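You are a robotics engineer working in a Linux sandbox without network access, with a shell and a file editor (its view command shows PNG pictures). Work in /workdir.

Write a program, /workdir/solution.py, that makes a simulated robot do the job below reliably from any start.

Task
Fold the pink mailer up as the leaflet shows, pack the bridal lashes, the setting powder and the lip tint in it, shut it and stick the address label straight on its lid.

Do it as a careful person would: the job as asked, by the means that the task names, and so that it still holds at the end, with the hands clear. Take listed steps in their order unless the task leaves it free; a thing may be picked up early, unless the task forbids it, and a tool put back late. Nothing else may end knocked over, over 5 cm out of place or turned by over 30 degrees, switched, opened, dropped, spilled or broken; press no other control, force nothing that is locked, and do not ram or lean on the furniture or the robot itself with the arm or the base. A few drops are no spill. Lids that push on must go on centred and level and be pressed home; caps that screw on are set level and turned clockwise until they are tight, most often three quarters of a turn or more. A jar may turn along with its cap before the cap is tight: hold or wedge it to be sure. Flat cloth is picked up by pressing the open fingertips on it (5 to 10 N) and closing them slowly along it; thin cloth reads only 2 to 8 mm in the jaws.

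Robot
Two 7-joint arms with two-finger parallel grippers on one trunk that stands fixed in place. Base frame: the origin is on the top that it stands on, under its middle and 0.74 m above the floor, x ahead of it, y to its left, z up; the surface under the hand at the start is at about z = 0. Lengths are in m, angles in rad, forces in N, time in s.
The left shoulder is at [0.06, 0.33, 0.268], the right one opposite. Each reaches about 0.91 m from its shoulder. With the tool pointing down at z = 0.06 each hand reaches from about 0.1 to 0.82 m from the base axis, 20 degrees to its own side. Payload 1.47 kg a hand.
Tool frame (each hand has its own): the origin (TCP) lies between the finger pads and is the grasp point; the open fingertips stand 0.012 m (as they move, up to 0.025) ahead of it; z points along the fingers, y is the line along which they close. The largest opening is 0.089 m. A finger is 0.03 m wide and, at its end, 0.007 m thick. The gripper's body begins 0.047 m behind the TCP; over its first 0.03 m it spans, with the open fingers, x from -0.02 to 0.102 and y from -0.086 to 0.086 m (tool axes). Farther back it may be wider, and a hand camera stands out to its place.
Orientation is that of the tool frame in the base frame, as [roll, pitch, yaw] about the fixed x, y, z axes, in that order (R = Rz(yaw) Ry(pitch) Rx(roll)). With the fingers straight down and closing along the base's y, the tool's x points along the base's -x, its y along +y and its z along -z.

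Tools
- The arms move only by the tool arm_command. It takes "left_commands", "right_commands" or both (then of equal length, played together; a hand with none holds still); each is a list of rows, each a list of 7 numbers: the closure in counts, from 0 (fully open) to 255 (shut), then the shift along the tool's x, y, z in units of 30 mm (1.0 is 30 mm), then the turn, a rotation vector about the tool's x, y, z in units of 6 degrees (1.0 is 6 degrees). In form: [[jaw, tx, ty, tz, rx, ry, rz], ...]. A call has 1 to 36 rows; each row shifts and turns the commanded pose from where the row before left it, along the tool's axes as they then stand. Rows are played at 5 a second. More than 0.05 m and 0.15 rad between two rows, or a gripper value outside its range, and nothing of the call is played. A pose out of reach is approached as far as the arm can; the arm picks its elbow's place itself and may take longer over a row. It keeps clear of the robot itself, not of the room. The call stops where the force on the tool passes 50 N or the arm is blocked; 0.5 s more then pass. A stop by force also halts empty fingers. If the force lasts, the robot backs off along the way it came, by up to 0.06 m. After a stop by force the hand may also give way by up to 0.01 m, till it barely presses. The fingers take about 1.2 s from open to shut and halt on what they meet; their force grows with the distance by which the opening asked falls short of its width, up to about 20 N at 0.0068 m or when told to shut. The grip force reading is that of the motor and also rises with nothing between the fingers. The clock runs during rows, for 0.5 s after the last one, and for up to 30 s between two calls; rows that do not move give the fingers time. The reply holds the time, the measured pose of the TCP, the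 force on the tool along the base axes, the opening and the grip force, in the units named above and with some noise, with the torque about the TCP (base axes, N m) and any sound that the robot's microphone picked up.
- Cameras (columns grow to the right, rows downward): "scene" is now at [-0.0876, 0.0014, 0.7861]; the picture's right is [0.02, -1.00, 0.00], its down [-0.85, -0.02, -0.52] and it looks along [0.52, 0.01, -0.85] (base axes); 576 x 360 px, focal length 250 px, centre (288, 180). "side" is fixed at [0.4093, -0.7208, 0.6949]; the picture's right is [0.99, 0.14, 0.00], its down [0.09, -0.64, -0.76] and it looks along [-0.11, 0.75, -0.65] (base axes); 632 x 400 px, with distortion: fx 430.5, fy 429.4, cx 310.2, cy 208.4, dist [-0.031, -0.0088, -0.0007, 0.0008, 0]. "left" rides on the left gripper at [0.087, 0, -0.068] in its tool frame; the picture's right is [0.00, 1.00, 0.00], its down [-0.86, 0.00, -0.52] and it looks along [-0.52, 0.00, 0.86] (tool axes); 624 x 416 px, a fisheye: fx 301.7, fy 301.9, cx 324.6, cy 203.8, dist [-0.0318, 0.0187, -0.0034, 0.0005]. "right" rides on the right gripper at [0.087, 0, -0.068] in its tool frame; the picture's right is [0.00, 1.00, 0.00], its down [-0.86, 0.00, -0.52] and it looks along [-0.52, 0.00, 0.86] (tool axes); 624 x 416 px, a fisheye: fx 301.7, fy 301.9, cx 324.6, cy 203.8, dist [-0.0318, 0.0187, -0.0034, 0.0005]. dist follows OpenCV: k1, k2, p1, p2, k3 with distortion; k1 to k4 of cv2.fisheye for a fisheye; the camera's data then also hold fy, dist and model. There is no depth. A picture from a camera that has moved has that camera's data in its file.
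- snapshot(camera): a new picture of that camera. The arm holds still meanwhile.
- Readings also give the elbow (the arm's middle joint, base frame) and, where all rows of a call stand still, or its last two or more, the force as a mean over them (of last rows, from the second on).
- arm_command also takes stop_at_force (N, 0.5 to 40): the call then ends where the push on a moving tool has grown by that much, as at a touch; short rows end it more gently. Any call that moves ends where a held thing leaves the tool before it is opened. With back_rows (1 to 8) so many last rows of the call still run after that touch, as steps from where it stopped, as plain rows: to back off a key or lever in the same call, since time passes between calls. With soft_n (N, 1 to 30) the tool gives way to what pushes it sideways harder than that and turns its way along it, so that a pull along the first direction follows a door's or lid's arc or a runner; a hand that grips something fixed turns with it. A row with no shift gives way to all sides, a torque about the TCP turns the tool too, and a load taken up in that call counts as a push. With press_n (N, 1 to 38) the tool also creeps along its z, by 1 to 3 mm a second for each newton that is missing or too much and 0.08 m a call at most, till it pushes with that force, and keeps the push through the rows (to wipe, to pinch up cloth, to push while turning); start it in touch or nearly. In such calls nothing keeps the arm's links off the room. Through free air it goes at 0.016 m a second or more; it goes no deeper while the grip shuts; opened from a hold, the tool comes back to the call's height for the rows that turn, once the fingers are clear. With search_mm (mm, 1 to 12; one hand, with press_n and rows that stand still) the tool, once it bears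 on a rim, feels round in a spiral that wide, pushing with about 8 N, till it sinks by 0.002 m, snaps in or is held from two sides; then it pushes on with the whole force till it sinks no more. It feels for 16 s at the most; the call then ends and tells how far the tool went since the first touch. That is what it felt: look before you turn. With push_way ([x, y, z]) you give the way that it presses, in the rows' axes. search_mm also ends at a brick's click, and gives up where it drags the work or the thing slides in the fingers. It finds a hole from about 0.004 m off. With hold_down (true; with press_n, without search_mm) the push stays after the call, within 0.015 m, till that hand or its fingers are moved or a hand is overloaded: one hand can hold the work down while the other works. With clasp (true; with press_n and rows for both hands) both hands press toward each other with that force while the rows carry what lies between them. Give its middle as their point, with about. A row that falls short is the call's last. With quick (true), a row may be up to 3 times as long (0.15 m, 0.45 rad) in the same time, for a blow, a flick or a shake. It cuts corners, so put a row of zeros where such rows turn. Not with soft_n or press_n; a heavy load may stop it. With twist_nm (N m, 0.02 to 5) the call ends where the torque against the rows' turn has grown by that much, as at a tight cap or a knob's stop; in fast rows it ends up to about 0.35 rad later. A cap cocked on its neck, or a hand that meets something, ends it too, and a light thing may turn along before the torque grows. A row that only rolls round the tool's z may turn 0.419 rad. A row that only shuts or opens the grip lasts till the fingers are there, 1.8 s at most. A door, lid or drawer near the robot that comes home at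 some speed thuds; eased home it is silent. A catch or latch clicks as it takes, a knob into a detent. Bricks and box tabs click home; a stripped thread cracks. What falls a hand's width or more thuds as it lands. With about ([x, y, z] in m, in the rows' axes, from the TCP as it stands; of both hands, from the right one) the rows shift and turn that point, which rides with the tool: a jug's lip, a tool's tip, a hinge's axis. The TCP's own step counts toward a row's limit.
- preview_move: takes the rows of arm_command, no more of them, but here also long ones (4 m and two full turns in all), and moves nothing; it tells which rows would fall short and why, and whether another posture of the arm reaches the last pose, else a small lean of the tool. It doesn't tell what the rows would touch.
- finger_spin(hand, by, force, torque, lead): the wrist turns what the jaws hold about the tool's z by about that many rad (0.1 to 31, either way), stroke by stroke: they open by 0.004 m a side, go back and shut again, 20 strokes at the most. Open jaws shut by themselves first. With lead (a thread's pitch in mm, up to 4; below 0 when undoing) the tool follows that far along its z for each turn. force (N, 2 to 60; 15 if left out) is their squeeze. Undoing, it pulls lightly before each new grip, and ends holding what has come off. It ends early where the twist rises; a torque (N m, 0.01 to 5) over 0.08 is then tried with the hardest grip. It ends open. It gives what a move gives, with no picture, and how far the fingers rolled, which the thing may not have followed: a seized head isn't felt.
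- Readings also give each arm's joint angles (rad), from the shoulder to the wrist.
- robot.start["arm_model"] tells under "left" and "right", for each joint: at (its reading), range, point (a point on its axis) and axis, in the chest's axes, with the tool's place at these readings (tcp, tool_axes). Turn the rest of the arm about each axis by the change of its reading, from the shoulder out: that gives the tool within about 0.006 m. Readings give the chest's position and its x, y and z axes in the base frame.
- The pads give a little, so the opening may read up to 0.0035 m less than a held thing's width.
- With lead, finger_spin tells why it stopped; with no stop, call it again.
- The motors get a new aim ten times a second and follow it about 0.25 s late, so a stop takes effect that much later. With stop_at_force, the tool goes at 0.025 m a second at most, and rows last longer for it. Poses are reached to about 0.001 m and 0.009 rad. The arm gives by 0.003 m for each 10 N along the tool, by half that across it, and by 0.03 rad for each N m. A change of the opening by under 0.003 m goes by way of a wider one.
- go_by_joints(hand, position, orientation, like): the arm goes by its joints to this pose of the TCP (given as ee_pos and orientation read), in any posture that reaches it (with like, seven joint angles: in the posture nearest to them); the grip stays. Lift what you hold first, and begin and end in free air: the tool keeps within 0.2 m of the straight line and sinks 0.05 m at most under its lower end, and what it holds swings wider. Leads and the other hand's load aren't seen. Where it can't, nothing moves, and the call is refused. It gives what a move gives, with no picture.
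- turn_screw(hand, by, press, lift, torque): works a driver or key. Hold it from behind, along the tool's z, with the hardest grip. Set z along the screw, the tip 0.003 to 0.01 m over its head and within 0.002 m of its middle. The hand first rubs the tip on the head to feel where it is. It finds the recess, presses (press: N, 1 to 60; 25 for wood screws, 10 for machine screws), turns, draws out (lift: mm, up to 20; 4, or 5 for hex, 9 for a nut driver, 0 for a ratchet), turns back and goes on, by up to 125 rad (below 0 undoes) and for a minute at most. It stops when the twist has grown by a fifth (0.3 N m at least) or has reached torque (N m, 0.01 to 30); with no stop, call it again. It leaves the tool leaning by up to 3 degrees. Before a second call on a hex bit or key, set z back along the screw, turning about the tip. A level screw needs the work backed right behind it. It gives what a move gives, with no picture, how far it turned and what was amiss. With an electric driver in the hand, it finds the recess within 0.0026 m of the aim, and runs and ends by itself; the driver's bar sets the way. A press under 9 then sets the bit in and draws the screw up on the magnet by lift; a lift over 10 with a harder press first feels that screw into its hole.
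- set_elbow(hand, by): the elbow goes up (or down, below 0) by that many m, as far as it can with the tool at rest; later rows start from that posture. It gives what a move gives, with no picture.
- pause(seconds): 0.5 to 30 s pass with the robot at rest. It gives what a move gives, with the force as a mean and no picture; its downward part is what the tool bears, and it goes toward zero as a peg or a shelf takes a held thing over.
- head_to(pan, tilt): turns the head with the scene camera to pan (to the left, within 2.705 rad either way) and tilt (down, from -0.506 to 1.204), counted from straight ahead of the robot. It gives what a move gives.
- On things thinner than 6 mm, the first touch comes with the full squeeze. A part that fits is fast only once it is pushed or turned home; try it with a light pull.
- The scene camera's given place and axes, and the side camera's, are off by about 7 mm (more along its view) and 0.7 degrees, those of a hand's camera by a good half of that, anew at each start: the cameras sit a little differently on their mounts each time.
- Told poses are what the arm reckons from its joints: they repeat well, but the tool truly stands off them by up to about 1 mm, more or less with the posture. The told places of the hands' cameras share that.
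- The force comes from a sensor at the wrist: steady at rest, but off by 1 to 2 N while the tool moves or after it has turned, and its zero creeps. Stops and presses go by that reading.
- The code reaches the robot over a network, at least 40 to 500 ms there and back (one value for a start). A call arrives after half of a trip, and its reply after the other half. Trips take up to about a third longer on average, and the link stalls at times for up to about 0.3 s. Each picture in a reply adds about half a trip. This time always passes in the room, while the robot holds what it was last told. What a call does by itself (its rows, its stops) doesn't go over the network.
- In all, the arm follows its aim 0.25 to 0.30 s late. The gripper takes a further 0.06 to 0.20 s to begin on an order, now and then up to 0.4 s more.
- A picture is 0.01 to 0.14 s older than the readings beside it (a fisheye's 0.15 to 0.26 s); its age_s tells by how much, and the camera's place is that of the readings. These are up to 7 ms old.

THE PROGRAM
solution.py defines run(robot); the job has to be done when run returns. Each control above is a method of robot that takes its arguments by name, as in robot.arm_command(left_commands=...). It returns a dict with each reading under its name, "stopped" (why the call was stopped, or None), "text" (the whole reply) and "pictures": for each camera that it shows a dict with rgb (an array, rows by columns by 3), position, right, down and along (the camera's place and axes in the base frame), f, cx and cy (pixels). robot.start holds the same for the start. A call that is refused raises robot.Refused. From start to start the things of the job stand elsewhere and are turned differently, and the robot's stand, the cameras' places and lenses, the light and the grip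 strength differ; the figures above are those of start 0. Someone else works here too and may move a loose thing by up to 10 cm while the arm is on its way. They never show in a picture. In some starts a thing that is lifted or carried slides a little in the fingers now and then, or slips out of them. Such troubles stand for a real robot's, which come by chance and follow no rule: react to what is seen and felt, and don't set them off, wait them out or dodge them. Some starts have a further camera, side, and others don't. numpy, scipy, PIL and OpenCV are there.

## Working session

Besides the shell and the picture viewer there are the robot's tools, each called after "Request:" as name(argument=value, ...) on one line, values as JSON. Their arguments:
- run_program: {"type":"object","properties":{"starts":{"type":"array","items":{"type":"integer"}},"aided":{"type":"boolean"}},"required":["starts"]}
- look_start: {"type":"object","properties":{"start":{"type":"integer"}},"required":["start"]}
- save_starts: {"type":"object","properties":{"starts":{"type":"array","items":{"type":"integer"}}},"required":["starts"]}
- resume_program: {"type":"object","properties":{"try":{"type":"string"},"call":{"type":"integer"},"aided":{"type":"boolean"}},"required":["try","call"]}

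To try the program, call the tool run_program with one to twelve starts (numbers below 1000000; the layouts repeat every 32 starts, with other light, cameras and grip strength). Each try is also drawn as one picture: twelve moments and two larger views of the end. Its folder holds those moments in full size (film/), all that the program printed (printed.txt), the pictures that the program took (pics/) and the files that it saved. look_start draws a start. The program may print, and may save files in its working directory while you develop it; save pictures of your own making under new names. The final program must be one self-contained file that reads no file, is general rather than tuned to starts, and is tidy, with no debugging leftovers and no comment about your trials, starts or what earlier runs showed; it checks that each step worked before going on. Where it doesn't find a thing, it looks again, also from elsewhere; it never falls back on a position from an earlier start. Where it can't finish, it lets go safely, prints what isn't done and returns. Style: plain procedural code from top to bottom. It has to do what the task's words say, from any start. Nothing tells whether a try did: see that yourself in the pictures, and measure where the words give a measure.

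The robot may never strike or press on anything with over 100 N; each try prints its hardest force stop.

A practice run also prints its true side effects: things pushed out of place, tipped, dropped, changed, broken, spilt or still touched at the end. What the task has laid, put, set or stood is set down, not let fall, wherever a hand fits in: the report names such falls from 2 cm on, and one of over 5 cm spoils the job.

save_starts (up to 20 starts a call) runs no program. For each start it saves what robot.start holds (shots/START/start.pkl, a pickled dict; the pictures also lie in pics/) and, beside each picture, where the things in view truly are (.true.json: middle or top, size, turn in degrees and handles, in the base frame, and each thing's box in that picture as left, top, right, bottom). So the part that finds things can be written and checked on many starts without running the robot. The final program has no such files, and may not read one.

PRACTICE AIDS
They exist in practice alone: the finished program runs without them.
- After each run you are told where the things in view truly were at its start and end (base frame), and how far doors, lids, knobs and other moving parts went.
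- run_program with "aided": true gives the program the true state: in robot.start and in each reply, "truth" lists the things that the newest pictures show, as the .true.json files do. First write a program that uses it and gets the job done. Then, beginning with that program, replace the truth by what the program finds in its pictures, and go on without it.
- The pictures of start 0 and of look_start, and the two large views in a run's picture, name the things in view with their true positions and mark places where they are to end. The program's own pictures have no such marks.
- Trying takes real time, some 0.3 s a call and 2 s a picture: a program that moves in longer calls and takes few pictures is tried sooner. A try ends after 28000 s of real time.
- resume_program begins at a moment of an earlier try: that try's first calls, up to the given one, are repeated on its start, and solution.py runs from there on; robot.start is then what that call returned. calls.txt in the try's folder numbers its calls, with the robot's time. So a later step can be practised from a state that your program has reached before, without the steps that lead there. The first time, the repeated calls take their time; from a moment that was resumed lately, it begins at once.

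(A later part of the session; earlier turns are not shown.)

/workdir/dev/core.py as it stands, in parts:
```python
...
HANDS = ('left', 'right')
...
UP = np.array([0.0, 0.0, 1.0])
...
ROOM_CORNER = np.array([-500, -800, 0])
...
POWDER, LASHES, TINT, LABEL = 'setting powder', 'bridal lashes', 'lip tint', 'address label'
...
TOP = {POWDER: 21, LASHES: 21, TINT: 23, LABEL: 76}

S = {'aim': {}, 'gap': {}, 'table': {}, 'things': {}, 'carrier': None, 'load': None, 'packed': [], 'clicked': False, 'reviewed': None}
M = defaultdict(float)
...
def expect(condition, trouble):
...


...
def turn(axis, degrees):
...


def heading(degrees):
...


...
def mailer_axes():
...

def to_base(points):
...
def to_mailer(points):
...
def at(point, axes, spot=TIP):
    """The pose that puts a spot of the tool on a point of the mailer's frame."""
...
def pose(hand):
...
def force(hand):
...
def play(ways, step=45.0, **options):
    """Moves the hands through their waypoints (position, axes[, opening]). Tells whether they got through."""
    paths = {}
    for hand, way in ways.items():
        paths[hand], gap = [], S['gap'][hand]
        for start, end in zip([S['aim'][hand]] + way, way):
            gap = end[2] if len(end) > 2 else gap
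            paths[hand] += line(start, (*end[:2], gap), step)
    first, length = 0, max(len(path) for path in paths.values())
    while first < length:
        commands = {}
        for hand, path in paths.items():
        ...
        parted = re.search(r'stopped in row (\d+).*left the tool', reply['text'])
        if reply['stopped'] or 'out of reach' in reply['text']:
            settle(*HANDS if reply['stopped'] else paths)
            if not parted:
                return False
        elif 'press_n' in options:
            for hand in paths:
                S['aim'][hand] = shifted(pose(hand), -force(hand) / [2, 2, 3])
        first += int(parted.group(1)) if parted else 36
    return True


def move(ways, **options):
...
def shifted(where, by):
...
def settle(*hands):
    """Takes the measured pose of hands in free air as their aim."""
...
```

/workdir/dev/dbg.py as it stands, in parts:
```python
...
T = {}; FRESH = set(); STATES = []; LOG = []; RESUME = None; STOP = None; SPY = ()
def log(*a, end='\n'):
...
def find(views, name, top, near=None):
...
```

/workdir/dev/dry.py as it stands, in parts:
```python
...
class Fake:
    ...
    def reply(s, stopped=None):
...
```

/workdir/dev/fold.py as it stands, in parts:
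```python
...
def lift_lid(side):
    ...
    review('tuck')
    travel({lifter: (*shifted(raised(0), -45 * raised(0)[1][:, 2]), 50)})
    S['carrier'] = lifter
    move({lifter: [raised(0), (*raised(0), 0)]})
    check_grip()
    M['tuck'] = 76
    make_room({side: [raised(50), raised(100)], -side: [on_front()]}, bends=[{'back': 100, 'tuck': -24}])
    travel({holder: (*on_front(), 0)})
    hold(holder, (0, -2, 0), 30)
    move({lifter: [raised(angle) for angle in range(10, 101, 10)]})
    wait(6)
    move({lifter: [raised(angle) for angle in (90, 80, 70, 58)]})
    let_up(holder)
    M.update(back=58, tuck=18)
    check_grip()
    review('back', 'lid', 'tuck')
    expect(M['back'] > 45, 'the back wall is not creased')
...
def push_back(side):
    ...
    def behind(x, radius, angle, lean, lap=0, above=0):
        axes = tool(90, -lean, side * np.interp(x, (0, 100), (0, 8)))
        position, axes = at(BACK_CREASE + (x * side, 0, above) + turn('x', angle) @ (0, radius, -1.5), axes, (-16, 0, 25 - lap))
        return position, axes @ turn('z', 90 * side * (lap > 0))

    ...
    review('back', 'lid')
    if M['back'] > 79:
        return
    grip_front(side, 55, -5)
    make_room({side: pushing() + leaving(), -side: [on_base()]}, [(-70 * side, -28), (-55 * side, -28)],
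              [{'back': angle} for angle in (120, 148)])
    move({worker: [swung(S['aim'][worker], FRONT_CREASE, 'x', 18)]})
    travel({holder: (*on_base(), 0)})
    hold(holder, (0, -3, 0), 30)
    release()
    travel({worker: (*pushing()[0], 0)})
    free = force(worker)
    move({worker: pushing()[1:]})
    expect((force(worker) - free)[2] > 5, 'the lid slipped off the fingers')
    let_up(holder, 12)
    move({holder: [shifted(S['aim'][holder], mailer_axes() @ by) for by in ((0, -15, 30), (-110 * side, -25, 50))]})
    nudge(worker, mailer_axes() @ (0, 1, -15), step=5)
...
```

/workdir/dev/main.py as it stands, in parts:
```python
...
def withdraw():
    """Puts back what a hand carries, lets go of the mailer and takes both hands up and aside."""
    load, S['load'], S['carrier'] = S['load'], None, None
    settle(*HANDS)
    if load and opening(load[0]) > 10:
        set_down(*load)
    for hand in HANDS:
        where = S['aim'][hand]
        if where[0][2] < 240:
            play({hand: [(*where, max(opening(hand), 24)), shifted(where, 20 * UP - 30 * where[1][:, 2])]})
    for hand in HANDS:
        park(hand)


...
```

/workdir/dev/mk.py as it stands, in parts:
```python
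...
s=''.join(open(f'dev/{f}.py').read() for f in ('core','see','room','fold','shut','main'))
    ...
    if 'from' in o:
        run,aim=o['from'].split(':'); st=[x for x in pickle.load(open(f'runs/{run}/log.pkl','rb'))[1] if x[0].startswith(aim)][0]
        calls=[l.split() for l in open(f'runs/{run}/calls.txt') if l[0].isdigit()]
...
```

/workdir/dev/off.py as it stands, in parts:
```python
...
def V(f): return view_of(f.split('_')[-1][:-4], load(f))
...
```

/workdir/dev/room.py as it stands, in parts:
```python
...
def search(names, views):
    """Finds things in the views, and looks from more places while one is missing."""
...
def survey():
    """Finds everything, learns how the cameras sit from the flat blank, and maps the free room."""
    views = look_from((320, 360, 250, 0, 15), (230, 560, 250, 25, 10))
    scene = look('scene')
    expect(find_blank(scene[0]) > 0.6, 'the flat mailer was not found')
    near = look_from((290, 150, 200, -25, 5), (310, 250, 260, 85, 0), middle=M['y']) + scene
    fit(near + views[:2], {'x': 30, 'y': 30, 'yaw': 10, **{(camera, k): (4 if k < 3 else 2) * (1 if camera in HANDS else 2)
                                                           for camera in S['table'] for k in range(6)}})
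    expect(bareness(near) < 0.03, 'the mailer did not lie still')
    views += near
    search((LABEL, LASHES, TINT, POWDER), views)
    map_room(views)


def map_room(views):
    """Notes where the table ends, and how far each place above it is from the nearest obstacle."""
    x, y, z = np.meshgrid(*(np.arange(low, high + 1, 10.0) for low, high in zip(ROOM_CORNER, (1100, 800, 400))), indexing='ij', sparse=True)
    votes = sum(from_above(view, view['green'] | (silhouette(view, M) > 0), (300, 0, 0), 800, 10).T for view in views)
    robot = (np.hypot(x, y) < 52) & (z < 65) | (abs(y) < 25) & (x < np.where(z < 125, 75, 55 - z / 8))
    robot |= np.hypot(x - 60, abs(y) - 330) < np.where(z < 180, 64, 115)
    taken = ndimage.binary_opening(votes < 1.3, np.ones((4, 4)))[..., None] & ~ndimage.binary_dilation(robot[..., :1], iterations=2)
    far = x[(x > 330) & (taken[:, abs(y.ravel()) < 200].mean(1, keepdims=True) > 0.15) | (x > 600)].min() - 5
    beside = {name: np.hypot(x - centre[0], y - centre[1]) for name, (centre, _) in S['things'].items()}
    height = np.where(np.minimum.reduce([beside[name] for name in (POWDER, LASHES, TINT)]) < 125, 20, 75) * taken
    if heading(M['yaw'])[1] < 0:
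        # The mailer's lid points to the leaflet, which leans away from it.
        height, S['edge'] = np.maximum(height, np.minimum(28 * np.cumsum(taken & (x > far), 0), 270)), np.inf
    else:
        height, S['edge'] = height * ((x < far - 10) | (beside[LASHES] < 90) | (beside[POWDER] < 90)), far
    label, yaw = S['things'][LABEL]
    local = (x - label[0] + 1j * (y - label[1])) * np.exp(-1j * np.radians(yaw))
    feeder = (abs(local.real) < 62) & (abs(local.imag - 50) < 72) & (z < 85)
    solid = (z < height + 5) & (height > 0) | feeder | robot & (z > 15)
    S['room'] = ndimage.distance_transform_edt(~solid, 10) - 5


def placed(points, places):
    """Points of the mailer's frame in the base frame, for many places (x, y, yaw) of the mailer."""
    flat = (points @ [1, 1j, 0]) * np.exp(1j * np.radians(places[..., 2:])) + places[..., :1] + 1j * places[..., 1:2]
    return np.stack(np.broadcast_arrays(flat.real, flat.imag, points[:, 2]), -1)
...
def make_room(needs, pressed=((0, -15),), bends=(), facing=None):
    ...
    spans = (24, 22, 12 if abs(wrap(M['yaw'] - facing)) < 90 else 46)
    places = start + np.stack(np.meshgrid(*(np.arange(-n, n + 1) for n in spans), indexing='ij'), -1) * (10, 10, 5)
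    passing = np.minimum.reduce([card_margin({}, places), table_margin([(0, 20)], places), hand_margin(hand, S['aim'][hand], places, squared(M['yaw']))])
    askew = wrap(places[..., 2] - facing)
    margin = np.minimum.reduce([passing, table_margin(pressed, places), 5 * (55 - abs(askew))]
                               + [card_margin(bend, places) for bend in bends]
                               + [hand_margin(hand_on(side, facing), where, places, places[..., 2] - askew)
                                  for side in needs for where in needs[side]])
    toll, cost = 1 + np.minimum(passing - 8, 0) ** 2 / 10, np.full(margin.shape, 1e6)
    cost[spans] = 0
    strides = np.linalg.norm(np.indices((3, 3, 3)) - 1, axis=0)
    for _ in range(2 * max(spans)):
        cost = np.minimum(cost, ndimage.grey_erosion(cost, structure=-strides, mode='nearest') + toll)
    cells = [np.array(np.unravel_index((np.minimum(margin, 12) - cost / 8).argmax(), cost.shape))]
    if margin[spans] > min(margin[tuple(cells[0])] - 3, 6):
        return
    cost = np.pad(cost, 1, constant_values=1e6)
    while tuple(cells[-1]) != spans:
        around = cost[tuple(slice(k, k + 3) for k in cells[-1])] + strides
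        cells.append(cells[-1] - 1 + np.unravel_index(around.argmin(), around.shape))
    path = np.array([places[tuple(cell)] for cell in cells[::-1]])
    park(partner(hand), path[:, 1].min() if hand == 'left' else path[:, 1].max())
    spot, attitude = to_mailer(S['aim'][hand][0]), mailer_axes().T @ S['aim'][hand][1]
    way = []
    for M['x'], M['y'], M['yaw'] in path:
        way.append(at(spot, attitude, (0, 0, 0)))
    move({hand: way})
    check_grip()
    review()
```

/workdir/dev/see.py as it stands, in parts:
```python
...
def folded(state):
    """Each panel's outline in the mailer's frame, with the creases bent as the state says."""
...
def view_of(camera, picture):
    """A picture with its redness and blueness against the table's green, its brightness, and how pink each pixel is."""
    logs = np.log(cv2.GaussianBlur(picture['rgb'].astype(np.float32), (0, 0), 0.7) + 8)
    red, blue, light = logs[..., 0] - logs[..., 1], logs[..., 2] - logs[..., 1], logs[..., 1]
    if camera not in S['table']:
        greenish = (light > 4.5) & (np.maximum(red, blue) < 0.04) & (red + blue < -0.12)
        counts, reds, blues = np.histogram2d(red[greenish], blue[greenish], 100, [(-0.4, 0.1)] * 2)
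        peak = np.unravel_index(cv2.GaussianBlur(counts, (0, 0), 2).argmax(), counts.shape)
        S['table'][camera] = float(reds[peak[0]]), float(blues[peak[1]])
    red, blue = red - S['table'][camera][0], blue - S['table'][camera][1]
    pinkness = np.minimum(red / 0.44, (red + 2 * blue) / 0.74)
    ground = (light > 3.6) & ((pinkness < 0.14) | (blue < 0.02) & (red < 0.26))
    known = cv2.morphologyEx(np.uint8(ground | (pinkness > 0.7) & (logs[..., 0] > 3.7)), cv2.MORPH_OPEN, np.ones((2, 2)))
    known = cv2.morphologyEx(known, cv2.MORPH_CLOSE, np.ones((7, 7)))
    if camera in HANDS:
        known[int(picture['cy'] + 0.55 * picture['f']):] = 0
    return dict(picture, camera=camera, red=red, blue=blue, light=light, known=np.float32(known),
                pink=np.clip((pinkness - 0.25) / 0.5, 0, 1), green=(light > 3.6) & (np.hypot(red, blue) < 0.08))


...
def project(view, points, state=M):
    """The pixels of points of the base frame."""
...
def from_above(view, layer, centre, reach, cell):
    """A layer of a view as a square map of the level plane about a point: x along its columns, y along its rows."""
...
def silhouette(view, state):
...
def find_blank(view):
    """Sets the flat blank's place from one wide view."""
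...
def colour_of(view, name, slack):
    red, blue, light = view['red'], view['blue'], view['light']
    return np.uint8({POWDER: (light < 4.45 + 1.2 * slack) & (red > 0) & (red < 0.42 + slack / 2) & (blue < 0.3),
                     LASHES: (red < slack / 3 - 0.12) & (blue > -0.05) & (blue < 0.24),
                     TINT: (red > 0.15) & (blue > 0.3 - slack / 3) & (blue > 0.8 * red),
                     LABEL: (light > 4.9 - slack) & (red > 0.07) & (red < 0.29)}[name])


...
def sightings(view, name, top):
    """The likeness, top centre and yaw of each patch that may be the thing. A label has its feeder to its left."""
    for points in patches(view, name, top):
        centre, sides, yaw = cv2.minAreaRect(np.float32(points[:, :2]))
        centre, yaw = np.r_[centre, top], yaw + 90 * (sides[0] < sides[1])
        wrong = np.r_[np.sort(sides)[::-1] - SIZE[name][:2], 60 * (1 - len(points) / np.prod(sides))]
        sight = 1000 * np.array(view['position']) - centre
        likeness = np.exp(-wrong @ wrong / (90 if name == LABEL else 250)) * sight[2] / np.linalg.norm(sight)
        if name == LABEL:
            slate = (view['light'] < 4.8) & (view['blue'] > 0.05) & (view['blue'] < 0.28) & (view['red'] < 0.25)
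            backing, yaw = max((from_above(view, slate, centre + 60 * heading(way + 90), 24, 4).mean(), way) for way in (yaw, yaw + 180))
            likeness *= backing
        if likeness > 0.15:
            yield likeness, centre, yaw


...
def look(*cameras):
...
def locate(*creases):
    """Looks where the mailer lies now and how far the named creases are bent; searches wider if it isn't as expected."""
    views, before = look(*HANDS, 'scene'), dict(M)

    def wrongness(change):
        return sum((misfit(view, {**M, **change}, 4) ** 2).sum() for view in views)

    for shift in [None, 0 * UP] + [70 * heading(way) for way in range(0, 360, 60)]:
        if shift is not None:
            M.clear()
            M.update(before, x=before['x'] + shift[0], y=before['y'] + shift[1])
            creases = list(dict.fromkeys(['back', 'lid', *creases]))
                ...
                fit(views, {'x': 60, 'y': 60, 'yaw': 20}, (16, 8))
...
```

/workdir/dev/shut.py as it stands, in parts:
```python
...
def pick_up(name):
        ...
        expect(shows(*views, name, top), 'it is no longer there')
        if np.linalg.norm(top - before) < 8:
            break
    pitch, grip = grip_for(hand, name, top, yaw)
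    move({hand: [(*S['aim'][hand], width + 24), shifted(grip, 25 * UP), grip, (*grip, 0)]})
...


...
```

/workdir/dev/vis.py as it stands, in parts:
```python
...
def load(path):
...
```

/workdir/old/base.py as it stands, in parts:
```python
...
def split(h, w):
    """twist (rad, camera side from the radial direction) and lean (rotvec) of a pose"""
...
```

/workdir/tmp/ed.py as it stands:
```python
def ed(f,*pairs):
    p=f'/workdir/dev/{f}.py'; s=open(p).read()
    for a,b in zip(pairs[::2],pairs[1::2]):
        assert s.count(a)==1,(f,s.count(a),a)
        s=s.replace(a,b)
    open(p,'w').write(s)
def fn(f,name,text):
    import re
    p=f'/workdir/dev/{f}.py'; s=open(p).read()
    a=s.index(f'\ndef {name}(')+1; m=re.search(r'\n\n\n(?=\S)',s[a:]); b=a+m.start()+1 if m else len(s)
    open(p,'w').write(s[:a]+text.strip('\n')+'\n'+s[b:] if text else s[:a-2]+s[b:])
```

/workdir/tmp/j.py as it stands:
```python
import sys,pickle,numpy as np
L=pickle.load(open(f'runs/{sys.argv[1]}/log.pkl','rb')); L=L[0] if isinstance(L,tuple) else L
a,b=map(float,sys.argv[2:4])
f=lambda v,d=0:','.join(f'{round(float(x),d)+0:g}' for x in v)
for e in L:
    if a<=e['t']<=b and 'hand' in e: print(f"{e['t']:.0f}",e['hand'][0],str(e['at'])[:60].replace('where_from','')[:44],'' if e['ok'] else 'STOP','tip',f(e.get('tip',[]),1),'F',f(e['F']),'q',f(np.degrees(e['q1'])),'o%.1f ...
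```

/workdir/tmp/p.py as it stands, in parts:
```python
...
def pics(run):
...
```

```bash
cd /workdir && cat > tmp/e.py <<'E'
exec(open('tmp/ed.py').read())
fn('core','hold','''
def hold(hand, against=(0, 0, 0), push=30):
    """Presses the card down under the fingertips, by stages, leaning against the push to come."""
    wanted, stiffness = force(hand) + mailer_axes() @ against + push * UP, 3
    for _ in range(16):
        excess = force(hand) - wanted
        if abs(excess).max() < 3.5:
            break
        step = np.clip(excess / (4, 4, stiffness), -2.5, 2.5)
        move({hand: [shifted(S['aim'][hand], step)] * 3})
        if step[2] < -2:
            stiffness = max(stiffness, (wanted + excess - force(hand))[2] / step[2])
    expect(excess[2] > -push / 2, 'the fingers found nothing to press on')
''')
ed('core',"""        parted = re.search(r'stopped in row (\\d+).*left the tool', reply['text'])
        if reply['stopped'] or 'out of reach' in reply['text']:
            settle(*HANDS if reply['stopped'] else paths)
            if not parted:
                return False
""","""        cut = re.search(r'(?:stopped|out of reach).*?row (\\d+)', reply['text'])
        first += int(cut.group(1)) if cut else 36
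        if cut or reply['stopped']:
            settle(*HANDS if reply['stopped'] else paths)
            if 'left the tool' not in reply['text']:
                S['retreat'] = {hand: path[:first][::-1] for hand, path in paths.items()}
                return False
""","""        first += int(parted.group(1)) if parted else 36
""","","""    paths = {}
    for hand, way""","""    paths, S['retreat'] = {}, None
    for hand, way""","'clicked': False,","'clicked': False, 'retreat': None,")
ed('main',"""    settle(*HANDS)
    if load""","""    if S['retreat']:
        play(S['retreat'])
    if load""","where = S['aim'][hand]\n","where = pose(hand)\n","Puts back what a hand carries,","Backs out of a stopped move, puts back what a hand carries,")
ed('fold',"turn('z', 90 * side * (lap > 0))","turn('z', -90 * side * (lap > 0))","np.interp(x, (0, 100), (0, 8))","np.interp(x, (0, 100), (0, 10))","(0, -3, 0), 30)","(0, -3, 0))","(0, -2, 0), 30)","(0, -2, 0))")
ed('see',"(light > 4.5) &","(light > 4.3) &","""float(reds[peak[0]]), float(blues[peak[1]])
    red, blue = red - S['table'][camera][0], blue - S['table'][camera][1]
""","""float(reds[peak[0]]), float(blues[peak[1]]), float(np.percentile(light[greenish], 70))
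    red, blue, light = (layer - table for layer, table in zip((red, blue, light), S['table'][camera]))
""","its redness and blueness against the table's green, its brightness, and","its redness, blueness and brightness against the table's green, and",
"ground = (light > 3.6)","ground = (light > -1.45)","(logs[..., 0] > 3.7)","(light + red > -1.3)","green=(light > 3.6)","green=(light > -1.45)",
"(light < 4.45 + 1.2 * slack)","(light < 1.2 * slack - 0.6)","(light > 4.9 - slack) & (red > 0.07) &","(light > -0.1 - slack) & (red + blue > 0.1) & (red > -0.05) &","view['light'] < 4.8","view['light'] < -0.25")
E
python3 tmp/e.py && python3 dev/mk.py && cat > tmp/sv.py <<'E'
# offline check of the survey's finds on the pictures of runs
exec(open('/workdir/dev/off.py').read()); sys.path.insert(0,'tmp'); from p import pics
import pickle; TR=pickle.load(open('tmp/TR.pkl','rb'))
for run in sys.argv[1:]:
    S['table'].clear(); M.clear(); vs=[V(f) for t,f in pics(run)[:9]]; T=TR[int(run.split('start')[1])%32]; out=[]
    for n in (LABEL,LASHES,TINT,POWDER):
        c=1000*np.array(T[n]['centre']); r=find(vs,n,TOP[n]); out+=[n[:4],r and int(np.linalg.norm((r[0]-c)[:2])),'%.1f'%sum(s[0] for v in vs for s in sightings(v,n,TOP[n]) if np.linalg.norm((s[1]-c)[:2])<15)]
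    print(run,*out,'%.2f'%find_blank(vs[4]))
E
python3 tmp/sv.py 084_start4 084_start5 084_start3 081_start0 081_start1 081_start2 081_start7 081_start9 081_start16
```

```text
084_start4 addr 7 5.1 brid 0 9.6 lip  1 8.8 sett 2 4.7 1.09
084_start5 addr 1 6.4 brid 5 8.2 lip  3 10.6 sett 10 1.5 1.13
084_start3 addr 0 6.7 brid 7 10.6 lip  6 9.7 sett 9 1.9 1.19
081_start0 addr 3 7.7 brid 1 6.0 lip  10 3.7 sett 19 1.8 1.14
081_start1 addr 11 4.4 brid 2 8.1 lip  2 10.6 sett 6 2.3 1.12
081_start2 addr 0 3.9 brid 1 4.8 lip  1 5.4 sett 4 5.7 1.06
081_start7 addr 6 1.8 brid 3 2.2 lip  2 2.7 sett 2 2.0 0.95
081_start9 addr 5 3.1 brid 11 4.2 lip  11 4.2 sett 12 3.6 0.99
081_start16 addr 8 0.7 brid 2 3.5 lip  1 4.0 sett 1 1.9 1.02
```

```bash
cd /workdir && cat > tmp/e.py <<'E'
exec(open('tmp/ed.py').read())
ed('room',"""    spot, attitude = to_mailer(S['aim'][hand][0]), mailer_axes().T @ S['aim'][hand][1]
    way = []
    for M['x'], M['y'], M['yaw'] in path:
        way.append(at(spot, attitude, (0, 0, 0)))
    move({hand: way})
""","""    spot, attitude = to_mailer([S['aim'][hand][0]]), mailer_axes().T @ S['aim'][hand][1]
    move({hand: [(placed(spot, place)[0], turn('z', place[2]) @ attitude) for place in path]})
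    M['x'], M['y'], M['yaw'] = path[-1]
""")
E
python3 tmp/e.py && python3 dev/mk.py && cat > tmp/l.sh <<'E'
#!/bin/bash
# l.sh RUN [n]: troubles of each start of a run
for d in /workdir/runs/$1_start*; do echo "=== ${d##*/}"; awk '/^#/{h=$0;next} /!.*click|left the tool/{next} /!|FAIL|at fail|REFUSED|Error/{if(h)print h;h="";print}' $d/log.txt | sed 's/, approached as far as the arm can: row [0-9]*//; s/ (the readings are from after the stop)//; s/<module>:74//; s/the force on the tool passed its limit at/force/' | cut -c1-200 | head -${2:-8}; grep "^label\|^The mailer" $d/printed.txt; done
E
chmod +x tmp/l.sh; sed -i "s/str(e\['at'\])\[:60\].replace('where_from','')\[:44\]/' '.join(str(e['at']).split('<mod')[0].split()[:2])/" tmp/j.py
```

```text
(no output)
```

Request:
run_program(starts=[1,3,4,5], aided=true)

```text
start 1: the program ran to its end; ended at 378 s after 220 calls; force stops 0; side effects: none; picture: runs/087_start1/film.png
truly, at the start (base frame, m): pink mailer middle [0.281, -0.053, 0.002], turned 103.0 degrees; bridal lashes middle [0.375, -0.383, 0.013], turned 89.0 degrees; pink mailer inside top [0.277, -0.053, 0.003], turned 103.0 degrees; setting powder middle [0.219, -0.381, 0.013], turned 89.0 degrees; lip tint middle [0.297, -0.382, 0.014], turned 89.0 degrees; address label middle [0.398, 0.292, 0.076], turned 61.0 degrees; folded pyjama top middle [0.075, -0.622, 0.031], turned 90.0 degrees; folded pyjama top middle [0.078, -0.616, 0.01], turned 89.0 degrees; pink mailer front wall middle [0.365, -0.034, 0.002], turned to 0.0 degrees (shut 90.0, open 0.0); pink mailer right front ear middle [0.339, 0.076, 0.002], turned to -0.0 degrees (shut 90.0, open 0.0); pink mailer left front ear middle [0.388, -0.144, 0.002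], turned to -0.0 degrees (shut 90.0, open 0.0); pink mailer right outer wall middle [0.253, 0.072, 0.002], turned to -0.0 degrees (shut 90.0, open 0.0); pink mailer left outer wall middle [0.309, -0.178, 0.002], turned to -0.0 degrees (shut 90.0, open 0.0); pink mailer right wall top middle [0.245, 0.109, 0.002], turned to -0.0 degrees (shut 90.0, open 0.0); pink mailer left wall top middle [0.317, -0.214, 0.002], turned to -0.0 degrees (shut 90.0, open 0.0); pink mailer right inner wall middle [0.237, 0.145, 0.002], turned to -0.0 degrees (shut 90.0, open 0.0)
truly, at the end (base frame, m): pink mailer middle [0.416, -0.025, 0.002], turned 57.0 degrees; bridal lashes middle [0.375, -0.383, 0.013], turned 89.0 degrees; pink mailer inside top [0.413, -0.023, 0.003], turned 57.0 degrees; setting powder middle [0.41, -0.02, 0.012], turned 56.0 degrees; lip tint middle [0.297, -0.382, 0.014], turned 89.0 degrees; address label middle [0.398, 0.292, 0.076], turned 61.0 degrees; pink mailer right lid wing middle [0.404, 0.111, 0.112], turned to -1.1 degrees (shut 90.0, open 0.0); pink mailer tuck flap middle [0.309, 0.045, 0.181], turned to 0.8 degrees (shut 90.0, open 0.0); label feeder middle [0.345, 0.322, 0.038], turned 61.0 degrees; pink mailer lid middle [0.345, 0.022, 0.112], turned to -26.7 degrees (shut 90.0, open 0.0); pink mailer left wall top middle [0.367, -0.101, 0.07], turned to 92.5 degrees (shut 90.0, open 0.0); pink mailer right wall top middle [0.466, 0.05, 0.071], turned to 88.5 degrees (shut 90.0, open 0.0); pink mailer left front ear middle [0.391, -0.116, 0.034], turned to 89.5 degrees (shut 90.0, open 0.0); pink mailer right back ear middle [0.439, 0.068, 0.037], turned to 89.5 degrees (shut 90.0, open 0.0); pink mailer left lid wing middle [0.287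, -0.068, 0.112], turned to 0.9 degrees (shut 90.0, open 0.0); pink mailer left outer wall middle [0.365, -0.104, 0.036], turned to 89.6 degrees (shut 90.0, open 0.0)
truly, parts that move: pink mailer front wall turns from 90 (shut) to 0 (open) degrees: 0 at the start, 0 to 136.8 on the way, 90.2 at the end; pink mailer right front ear turns from 90 (shut) to 0 (open) degrees: -0 at the start, -4.2 to 163.9 on the way, 89.5 at the end; pink mailer left front ear turns from 90 (shut) to 0 (open) degrees: -0 at the start, -4.2 to 158.2 on the way, 89.5 at the end; pink mailer right outer wall turns from 90 (shut) to 0 (open) degrees: -0 at the start, -0 to 89.8 on the way, 89.6 at the end; pink mailer left outer wall turns from 90 (shut) to 0 (open) degrees: -0 at the start, -0 to 90.4 on the way, 89.6 at the end; pink mailer right wall top turns from 90 (shut) to 0 (open) degrees: -0 at the start, -0 to 88.5 on the way, 88.5 at the end; pink mailer left wall top turns from 90 (shut) to 0 (open) degrees: -0 at the start, -0 to 92.8 on the way, 92.5 at the end; pink mailer right inner wall turns from 90 (shut) to 0 (open) degrees: -0 at the start, -0 to 102.3 on the way, 90.9 at the end
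Trying to pack the bridal lashes: the mailer does not look as it should.
Trying to pack the bridal lashes: the mailer does not look as it should.
Trying to pack the bridal lashes: the mailer does not look as it should.
Not done: pack the bridal lashes, pack the lip tint, fold one wing, fold the other wing, bend the tuck flap, shut the lid, stick the label on.

start 3: the program ran to its end; ended at 374 s after 211 calls; force stops 0; side effects: none; picture: runs/087_start3/film.png
truly, at the start (base frame, m): pink mailer middle [0.274, 0.045, 0.002], turned 69.0 degrees; bridal lashes middle [0.374, -0.289, 0.013], turned 90.0 degrees; pink mailer inside top [0.27, 0.047, 0.003], turned 69.0 degrees; setting powder middle [0.218, -0.288, 0.013], turned 90.0 degrees; lip tint middle [0.296, -0.288, 0.014], turned 90.0 degrees; address label middle [0.303, 0.414, 0.076], turned 90.0 degrees; pink mailer right front ear middle [0.393, 0.12, 0.002], turned to -0.0 degrees (shut 90.0, open 0.0); pink mailer front wall middle [0.354, 0.015, 0.002], turned to 0.0 degrees (shut 90.0, open 0.0); pink mailer right outer wall middle [0.32, 0.165, 0.002], turned to -0.0 degrees (shut 90.0, open 0.0); pink mailer right wall top middle [0.333, 0.2, 0.002], turned to -0.0 degrees (shut 90.0, open 0.0); pink mailer right inner wall middle [0.347, 0.235, 0.002], turned to -0.0 degrees (shut 90.0, open 0.0); pink mailer left front ear middle [0.312, -0.09, 0.002], turned to -0.0 degrees (shut 90.0, open 0.0); pink mailer right back ear middle [0.235, 0.181, 0.002], turned to 0.0 degrees (shut 90.0, open 0.0); pink mailer back wall middle [0.193, 0.076, 0.002], turned to -0.0 degrees (shut 90.0, open 0.0); order tray middle [0.294, -0.288, 0.006], turned 90.0 degrees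; pink mailer left outer wall middle [0.228, -0.074, 0.002], turned to -0.0 degrees (shut 90.0, open 0.0)
truly, at the end (base frame, m): pink mailer middle [0.408, 0.124, 0.002], turned 68.0 degrees; bridal lashes middle [0.375, -0.285, 0.013], turned 89.0 degrees; pink mailer inside top [0.404, 0.126, 0.003], turned 68.0 degrees; setting powder middle [0.398, 0.129, 0.012], turned 68.0 degrees; lip tint middle [0.297, -0.284, 0.014], turned 89.0 degrees; address label middle [0.303, 0.414, 0.076], turned 90.0 degrees; pink mailer right lid wing middle [0.369, 0.255, 0.111], turned to -1.2 degrees (shut 90.0, open 0.0); pink mailer tuck flap middle [0.289, 0.172, 0.181], turned to 0.8 degrees (shut 90.0, open 0.0); pink mailer left wall top middle [0.375, 0.04, 0.07], turned to 92.4 degrees (shut 90.0, open 0.0); pink mailer right wall top middle [0.442, 0.208, 0.071], turned to 88.7 degrees (shut 90.0, open 0.0); pink mailer left lid wing middle [0.29, 0.056, 0.112], turned to 0.9 degrees (shut 90.0, open 0.0); pink mailer right back ear middle [0.412, 0.22, 0.037], turned to 89.4 degrees (shut 90.0, open 0.0); pink mailer lid middle [0.329, 0.156, 0.112], turned to -26.9 degrees (shut 90.0, open 0.0); pink mailer left front ear middle [0.402, 0.03, 0.035], turned to 89.4 degrees (shut 90.0, open 0.0); pink mailer left outer wall middle [0.373, 0.037, 0.036], turned to 89.6 degrees (shut 90.0, open 0.0); label feeder middle [0.242, 0.414, 0.038], turned 90.0 degrees
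truly, parts that move: pink mailer right front ear turns from 90 (shut) to 0 (open) degrees: -0 at the start, -4.1 to 162.8 on the way, 89.4 at the end; pink mailer front wall turns from 90 (shut) to 0 (open) degrees: 0 at the start, 0 to 136.8 on the way, 89.3 at the end; pink mailer right outer wall turns from 90 (shut) to 0 (open) degrees: -0 at the start, -0 to 90.1 on the way, 89.6 at the end; pink mailer right wall top turns from 90 (shut) to 0 (open) degrees: -0 at the start, -0 to 88.7 on the way, 88.7 at the end; pink mailer right inner wall turns from 90 (shut) to 0 (open) degrees: -0 at the start, -0 to 109.4 on the way, 90.7 at the end; pink mailer left front ear turns from 90 (shut) to 0 (open) degrees: -0 at the start, -4.1 to 157.7 on the way, 89.4 at the end; pink mailer right back ear turns from 90 (shut) to 0 (open) degrees: 0 at the start, -62.4 to 161.1 on the way, 89.4 at the end; pink mailer back wall turns from 90 (shut) to 0 (open) degrees: -0 at the start, -0 to 157.8 on the way, 84.3 at the end
Trying to pack the bridal lashes: the mailer does not look as it should.
Trying to pack the bridal lashes: the mailer does not look as it should.
Trying to pack the bridal lashes: the mailer does not look as it should.
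Not done: pack the bridal lashes, pack the lip tint, fold one wing, fold the other wing, bend the tuck flap, shut the lid, stick the label on.

start 4: the program ran to its end; ended at 388 s after 206 calls; force stops 0; side effects: gift tray was pushed out of place; picture: runs/087_start4/film.png
truly, at the start (base frame, m): pink mailer middle [0.241, -0.079, 0.002], turned 63.0 degrees; bridal lashes middle [0.282, -0.326, 0.013], turned -170.0 degrees; pink mailer inside top [0.238, -0.077, 0.003], turned 63.0 degrees; setting powder middle [0.308, -0.479, 0.013], turned -170.0 degrees; lip tint middle [0.295, -0.403, 0.014], turned -170.0 degrees; address label middle [0.331, 0.326, 0.076], turned 70.0 degrees; folded pyjama top middle [0.025, -0.572, 0.031], turned 90.0 degrees; pink mailer right front ear middle [0.368, -0.017, 0.002], turned to -0.0 degrees (shut 90.0, open 0.0); folded pyjama top middle [0.028, -0.566, 0.01], turned 89.0 degrees; pink mailer right wall top middle [0.316, 0.069, 0.002], turned to -0.0 degrees (shut 90.0, open 0.0); pink mailer right outer wall middle [0.299, 0.035, 0.002], turned to -0.0 degrees (shut 90.0, open 0.0); pink mailer front wall middle [0.318, -0.118, 0.002], turned to 0.0 degrees (shut 90.0, open 0.0); pink mailer right inner wall middle [0.333, 0.102, 0.002], turned to -0.0 degrees (shut 90.0, open 0.0); pink mailer right back ear middle [0.217, 0.06, 0.002], turned to 0.0 degrees (shut 90.0, open 0.0); pink mailer left front ear middle [0.266, -0.218, 0.002], turned to -0.0 degrees (shut 90.0, open 0.0); pink mailer back wall middle [0.164, -0.04, 0.002], turned to -0.0 degrees (shut 90.0, open 0.0)
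truly, at the end (base frame, m): pink mailer middle [0.364, -0.004, 0.002], turned 56.0 degrees; bridal lashes middle [0.378, -0.349, 0.013], turned 167.0 degrees; pink mailer inside top [0.36, -0.002, 0.003], turned 56.0 degrees; setting powder middle [0.358, 0.0, 0.012], turned -124.0 degrees; lip tint middle [0.36, -0.425, 0.014], turned 166.0 degrees; address label middle [0.331, 0.326, 0.076], turned 70.0 degrees; pink mailer right lid wing middle [0.352, 0.133, 0.111], turned to -1.2 degrees (shut 90.0, open 0.0); pink mailer tuck flap middle [0.257, 0.067, 0.181], turned to 0.9 degrees (shut 90.0, open 0.0); pink mailer lid middle [0.293, 0.043, 0.112], turned to -27.0 degrees (shut 90.0, open 0.0); pink mailer left wall top middle [0.314, -0.079, 0.07], turned to 93.0 degrees (shut 90.0, open 0.0); label feeder middle [0.274, 0.347, 0.038], turned 70.0 degrees; pink mailer right wall top middle [0.413, 0.071, 0.07], turned to 92.8 degrees (shut 90.0, open 0.0); pink mailer right back ear middle [0.387, 0.089, 0.037], turned to 89.8 degrees (shut 90.0, open 0.0); pink mailer left front ear middle [0.338, -0.095, 0.034], turned to 89.5 degrees (shut 90.0, open 0.0); pink mailer left lid wing middle [0.234, -0.047, 0.112], turned to 0.9 degrees (shut 90.0, open 0.0); pink mailer left outer wall middle [0.312, -0.082, 0.036], turned to 89.6 degrees (shut 90.0, open 0.0)
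truly, parts that move: pink mailer right front ear turns from 90 (shut) to 0 (open) degrees: -0 at the start, -4.2 to 164.1 on the way, 89.8 at the end; pink mailer right wall top turns from 90 (shut) to 0 (open) degrees: -0 at the start, -0 to 92.8 on the way, 92.8 at the end; pink mailer right outer wall turns from 90 (shut) to 0 (open) degrees: -0 at the start, -0 to 90.4 on the way, 89.6 at the end; pink mailer front wall turns from 90 (shut) to 0 (open) degrees: 0 at the start, 0 to 136.8 on the way, 90.2 at the end; pink mailer right inner wall turns from 90 (shut) to 0 (open) degrees: -0 at the start, -0 to 100.7 on the way, 86.6 at the end; pink mailer right back ear turns from 90 (shut) to 0 (open) degrees: 0 at the start, -65 to 163.5 on the way, 89.8 at the end; pink mailer left front ear turns from 90 (shut) to 0 (open) degrees: -0 at the start, -4.2 to 164.8 on the way, 89.5 at the end; pink mailer back wall turns from 90 (shut) to 0 (open) degrees: -0 at the start, -0 to 158.7 on the way, 84.4 at the end
Trying to pack the bridal lashes: the mailer does not look as it should.
Trying to pack the bridal lashes: the mailer does not look as it should.
Trying to pack the bridal lashes: the mailer does not look as it should.
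Not done: pack the bridal lashes, pack the lip tint, fold one wing, fold the other wing, bend the tuck flap, shut the lid, stick the label on.

start 5: the program ran to its end; ended at 446 s after 218 calls; force stops 0; side effects: none; picture: runs/087_start5/film.png
truly, at the start (base frame, m): pink mailer middle [0.275, -0.071, 0.002], turned 62.0 degrees; bridal lashes middle [0.371, -0.386, 0.013], turned 91.0 degrees; pink mailer inside top [0.272, -0.069, 0.003], turned 62.0 degrees; setting powder middle [0.215, -0.388, 0.013], turned 91.0 degrees; lip tint middle [0.293, -0.387, 0.014], turned 91.0 degrees; address label middle [0.407, 0.29, 0.076], turned 94.0 degrees; folded pyjama top middle [0.075, -0.622, 0.031], turned 90.0 degrees; folded pyjama top middle [0.078, -0.616, 0.01], turned 89.0 degrees; pink mailer right front ear middle [0.402, -0.01, 0.002], turned to -0.0 degrees (shut 90.0, open 0.0); pink mailer right wall top middle [0.352, 0.076, 0.002], turned to -0.0 degrees (shut 90.0, open 0.0); pink mailer right outer wall middle [0.334, 0.043, 0.002], turned to -0.0 degrees (shut 90.0, open 0.0); pink mailer right inner wall middle [0.369, 0.109, 0.002], turned to -0.0 degrees (shut 90.0, open 0.0); pink mailer front wall middle [0.351, -0.111, 0.002], turned to 0.0 degrees (shut 90.0, open 0.0); pink mailer right back ear middle [0.252, 0.068, 0.002], turned to 0.0 degrees (shut 90.0, open 0.0); pink mailer back wall middle [0.199, -0.031, 0.002], turned to -0.0 degrees (shut 90.0, open 0.0); pink mailer left front ear middle [0.298, -0.21, 0.002], turned to -0.0 degrees (shut 90.0, open 0.0)
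truly, at the end (base frame, m): pink mailer middle [0.419, -0.085, 0.002], turned 59.0 degrees; bridal lashes middle [0.371, -0.386, 0.013], turned 91.0 degrees; pink mailer inside top [0.415, -0.083, 0.003], turned 59.0 degrees; setting powder middle [0.409, -0.079, 0.012], turned 59.0 degrees; lip tint middle [0.293, -0.387, 0.014], turned 91.0 degrees; address label middle [0.407, 0.29, 0.076], turned 94.0 degrees; pink mailer right lid wing middle [0.404, 0.05, 0.112], turned to -1.0 degrees (shut 90.0, open 0.0); pink mailer tuck flap middle [0.313, -0.021, 0.183], turned to 0.7 degrees (shut 90.0, open 0.0); pink mailer left wall top middle [0.372, -0.162, 0.07], turned to 93.6 degrees (shut 90.0, open 0.0); pink mailer lid middle [0.348, -0.042, 0.113], turned to -26.7 degrees (shut 90.0, open 0.0); label feeder middle [0.346, 0.285, 0.038], turned 94.0 degrees; pink mailer right wall top middle [0.465, -0.008, 0.07], turned to 92.8 degrees (shut 90.0, open 0.0); pink mailer left lid wing middle [0.294, -0.135, 0.113], turned to 1.0 degrees (shut 90.0, open 0.0); pink mailer left front ear middle [0.397, -0.177, 0.034], turned to 89.5 degrees (shut 90.0, open 0.0); pink mailer right back ear middle [0.439, 0.008, 0.036], turned to 89.8 degrees (shut 90.0, open 0.0); pink mailer left outer wall middle [0.371, -0.165, 0.036], turned to 89.6 degrees (shut 90.0, open 0.0)
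truly, parts that move: pink mailer right front ear turns from 90 (shut) to 0 (open) degrees: -0 at the start, -5.6 to 163.5 on the way, 89.8 at the end; pink mailer right wall top turns from 90 (shut) to 0 (open) degrees: -0 at the start, -0 to 92.8 on the way, 92.8 at the end; pink mailer right outer wall turns from 90 (shut) to 0 (open) degrees: -0 at the start, -0 to 90.3 on the way, 89.6 at the end; pink mailer right inner wall turns from 90 (shut) to 0 (open) degrees: -0 at the start, -0 to 101.7 on the way, 86.6 at the end; pink mailer front wall turns from 90 (shut) to 0 (open) degrees: 0 at the start, 0 to 137.7 on the way, 90.2 at the end; pink mailer right back ear turns from 90 (shut) to 0 (open) degrees: 0 at the start, -68.1 to 164.7 on the way, 89.8 at the end; pink mailer back wall turns from 90 (shut) to 0 (open) degrees: -0 at the start, -0 to 159.4 on the way, 85.8 at the end; pink mailer left front ear turns from 90 (shut) to 0 (open) degrees: -0 at the start, -5.6 to 158.4 on the way, 89.5 at the end
Trying to pack the bridal lashes: the mailer does not look as it should.
Trying to pack the bridal lashes: the mailer does not look as it should.
Trying to pack the bridal lashes: the mailer does not look as it should.
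Not done: pack the bridal lashes, pack the lip tint, fold one wing, fold the other wing, bend the tuck flap, shut the lid, stick the label on.
```

```bash
cd /workdir; tmp/l.sh 085 10
```

```text
=== 085_start*awk: fatal: cannot open file `/workdir/runs/085_start*/log.txt' for reading: No such file or directory
grep: /workdir/runs/085_start*/printed.txt: No such file or directory
```

```bash
cd /workdir && tmp/l.sh 087 6; for s in 3 4; do grep "room\|^#\|find" runs/087_start$s/log.txt | cut -c1-100 | head -24; done; python3 tmp/grid.py tmp/o.png 4 0.5 0 runs/087_start4/film/*.png
```

```text
=== 087_start1
=== 087_start3
=== 087_start4
=== 087_start5
# find the things t0.0
  find addres ('303,414,90', '-0.5,-0.4,0,0')
  find bridal ('374,-288,90', '0.4,0.6,0,0')
  find lip ti ('297,-288,90', '1,0,0,0')
  find settin ('213,-285,2', '-4.8,2.9,2,0')
# raise the front wall t22.3
# crease the back wall t71.5
  room lever_back:816 274,46,68 -49 -> 354,96,88 13,19
# raise the back wall t111.3
  room push_back:858 353,94,89 -15 -> 373,104,94 13,5
# lock one side t178.6
  room fold_ears:900 378,102,94 -8 -> 378,122,89 14,4
  room right_back_wall:914 379,123,88 14 -> 379,123,88 14,0
  room roll_side:941 379,123,88 14 -> 379,123,88 14,0
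# lock the other side t254.3
  room fold_ears:900 378,123,88 -42 -> 408,123,68 19,9
  room roll_side:941 408,123,68 21 -> 408,123,68 21,0
# pack the setting powder t324.2
  find settin ('221,-288,180', '3.3,0.4,0,0')
  find settin ('242,-326,1', '8.2,-0.9,1.2,0')
  find settin ('242,-325,180', '8.1,0.3,0,0')
# pack the bridal lashes t354.9
# find the things t0.0
  find addres ('331,326,70', '0.2,-0.5,-0.3,0')
  find bridal ('282,-328,10', '0.3,-1.9,-0.2,0')
  find lip ti ('296,-404,9', '0.6,-0.9,-0.5,0')
  find settin ('310,-477,11', '1.9,1.6,0.6,0')
# raise the front wall t22.9
# crease the back wall t73.9
  room lever_back:816 240,-78,62 -68 -> 370,-28,82 12,29
# raise the back wall t114.8
  room push_back:858 370,-32,82 -26 -> 390,68,87 9,21
# lock one side t185.9
  room fold_ears:900 393,66,87 11 -> 403,66,87 17,2
  room right_back_wall:914 393,66,87 12 -> 393,56,87 14,2
  room roll_side:941 393,66,87 12 -> 393,56,87 14,2
# lock the other side t259.9
  room fold_ears:900 393,66,87 -43 -> 363,-4,57 12,17
  room roll_side:941 363,-5,57 12 -> 363,-5,57 12,0
# pack the setting powder t335.2
  find settin ('341,-504,76', '-0.7,-3.7,0,0')
  find settin None
# pack the bridal lashes t366.2
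```

View /workdir/tmp/o.png

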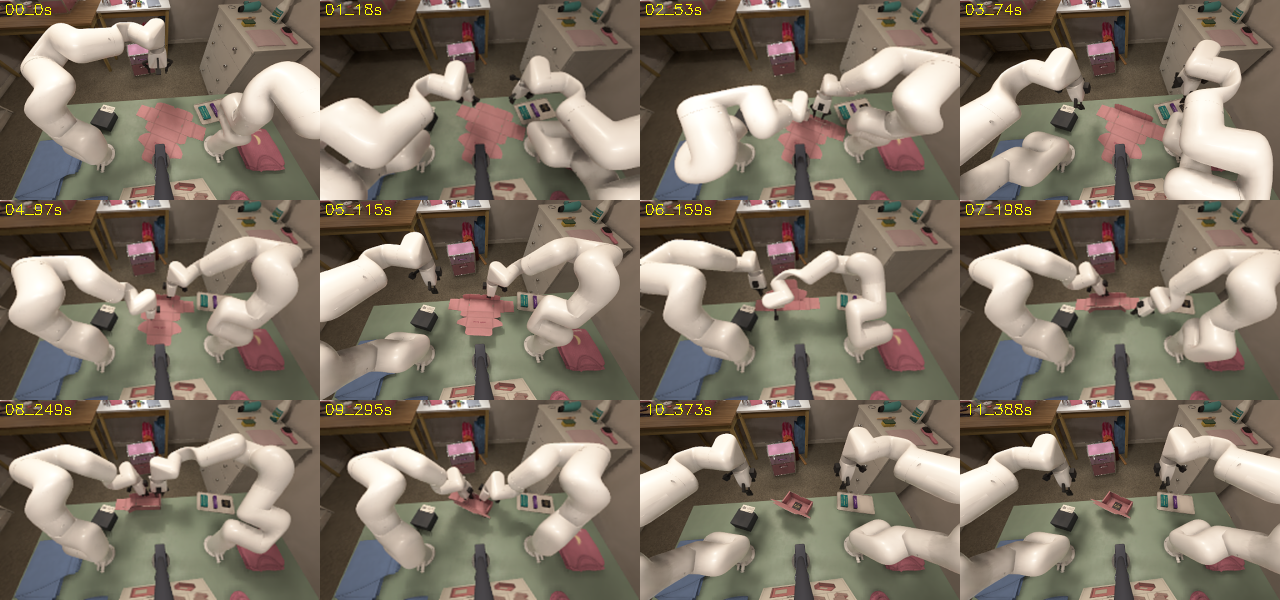

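```bash
cd /workdir && cat > tmp/map.py <<'E'
# map.py RUN:x,y,yaw[:x,y,yaw] ...
exec(open('/workdir/dev/off.py').read())
import pickle,zlib; TR=pickle.load(open('tmp/TR.pkl','rb')); ims=[]
for a in sys.argv[1:]:
    run,*places=a.split(':'); st=pickle.load(open(f'runs/{run}/log.pkl','rb'))[1]; s,m=pickle.loads(zlib.decompress(st[1][2])); T=TR[int(run.split('start')[1])%32]
    h=(s['room']<0).sum(2); k=0.5
    im=cv2.cvtColor(cv2.resize(np.uint8(255-np.clip(h*22,0,200)),None,fx=10*k,fy=10*k,interpolation=0),cv2.COLOR_GRAY2BGR)
    P=lambda p:np.int32((np.array(p)[:,:2]-ROOM_CORNER[:2]+5)[:,::-1]*k)
    for n,t in T.items():
        if 'mailer' not in n and 'size' in t:
            c=1000*np.array(t['centre']); sx,sy=500*np.array(t['size'][:2]); cv2.polylines(im,[P(c+np.array([(sx,sy,0),(-sx,sy,0),(-sx,-sy,0),(sx,-sy,0)])@turn('z',t['yaw']).T)],True,(0,160,0))
    for j,p in enumerate([(m['x'],m['y'],m['yaw'])]+[eval(p) for p in places]):
        M['x'],M['y'],M['yaw']=p
        for o in folded({}).values(): cv2.polylines(im,[P(to_base(o[0]))],True,[(0,0,255),(255,0,0),(255,0,255)][j%3])
    if np.isfinite(s['edge']): cv2.polylines(im,[P([(s['edge'],-800),(s['edge'],800)])],False,(0,128,255))
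    im=im[int(300*k):int(1200*k),int(170*k):int(1440*k)][::-1,::-1].copy(); cv2.putText(im,run,(4,14),0,0.5,(0,0,255),1); ims.append(im)
while len(ims)%2: ims.append(ims[0]*0)
cv2.imwrite('tmp/o.png',np.vstack([np.hstack(ims[i:i+2]) for i in range(0,len(ims),2)]))
E
python3 tmp/map.py 087_start4:370,-28,82 087_start3:354,96,88
```

```text
(no output)
```

View /workdir/tmp/o.png

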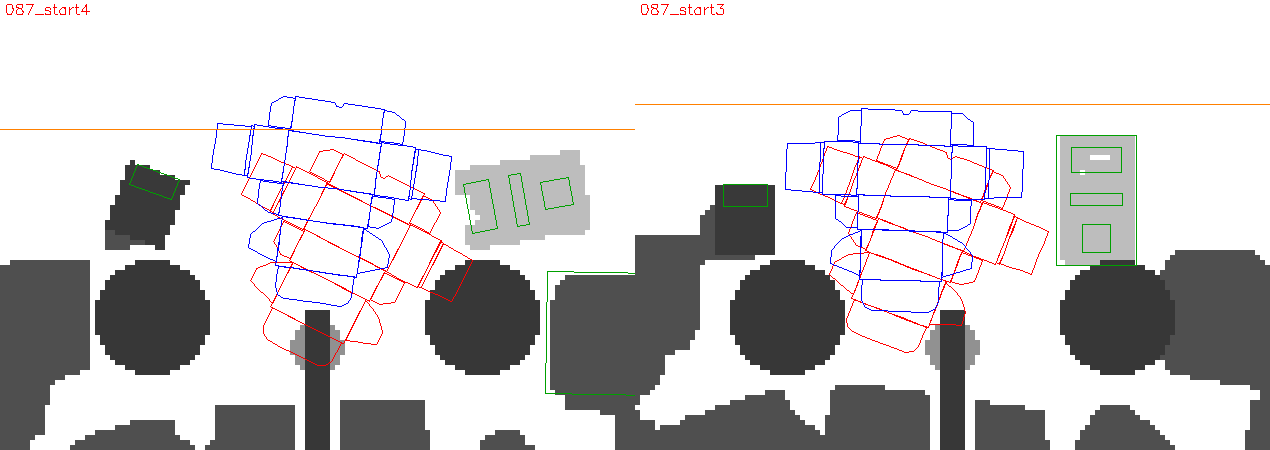

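```bash
cd /workdir && cat > tmp/e.py <<'E'
exec(open('tmp/ed.py').read())
fn('room','map_room','''
def map_room(views):
    """Notes where the table ends, and how far each place above it is from the nearest obstacle."""
    x, y, z = np.meshgrid(*(np.arange(low, high + 1, 10.0) for low, high in zip(ROOM_CORNER, (1100, 800, 400))), indexing='ij', sparse=True)

    def outside(name, back, length, width):
        centre, yaw = S['things'][name]
        local = (x - centre[0] + 1j * (y - centre[1])) * np.exp(-1j * np.radians(yaw))
        return np.maximum(abs(local.real) - length / 2, abs(local.imag - back) - width / 2)

    tray, feeder = outside(TINT, 0, 160, 260), outside(LABEL, 50, 120, 140)
    robot = (np.hypot(x, y) < 52) & (z < 65) | (abs(y) < 25) & (x < np.where(z < 125, 75, 55 - z / 8))
    robot |= np.hypot(x - 60, abs(y) - 330) < np.where(z < 180, 64, 115)
    votes = sum(from_above(view, view['green'] | (silhouette(view, M) > 0), (300, 0, 0), 800, 10).T for view in views)
    taken = ndimage.binary_opening(votes < 1.3, np.ones((4, 4)))[..., None] & ~ndimage.binary_dilation(robot[..., :1], iterations=2)
    taken &= np.minimum(tray, feeder) > 20
    far = x[(x > 330) & (taken[:, abs(y.ravel()) < 200].mean(1, keepdims=True) > 0.15) | (x > 600)].min() - 5
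    if heading(M['yaw'])[1] < 0:
        # The mailer's lid points to the leaflet, which leans away from it.
        height, S['edge'] = np.maximum(55 * taken, np.minimum(28 * np.cumsum(taken & (x > far), 0), 270)), np.inf
    else:
        height, S['edge'] = 55 * (taken & (x < far - 10)), far
    solid = (z < height) | (tray < 4) & (z < 25) | (feeder < 4) & (z < 85) | robot & (z > 15)
    S['room'] = ndimage.distance_transform_edt(~solid, 10) - 5
''')
ed('room',"** 2 / 10, np.full","** 2 / 4, np.full")
ed('see',"""    views, before = look(*HANDS, 'scene'), dict(M)
""","""    views, before = look(*HANDS, 'scene'), dict(M)
    if S['packed']:
        stack = to_base([(x, y, z) for x in (-56, 56) for y in (-28, 36) for z in (3, 74)])
        for view in views:
            cv2.fillConvexPoly(view['known'], cv2.convexHull(np.int32(project(view, stack))), 0)
""")
ed('shut',"""        if np.linalg.norm(top - before) < 8:
            break
""","""        if np.linalg.norm(top - before) < 11:
            top = (top + before) / 2
            break
""")
E
python3 tmp/e.py && python3 dev/mk.py "from=087_start1:pack the bridal" spy=fold_wing,bend_tuck,close_lid,stick_label
```

```text
resume 087_start1 call 206 ('pack the bridal lashes', 360.9) ['205 359.8 s arm_command', '206 360.9 s pause', '207 361.0 s snapshot']
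```

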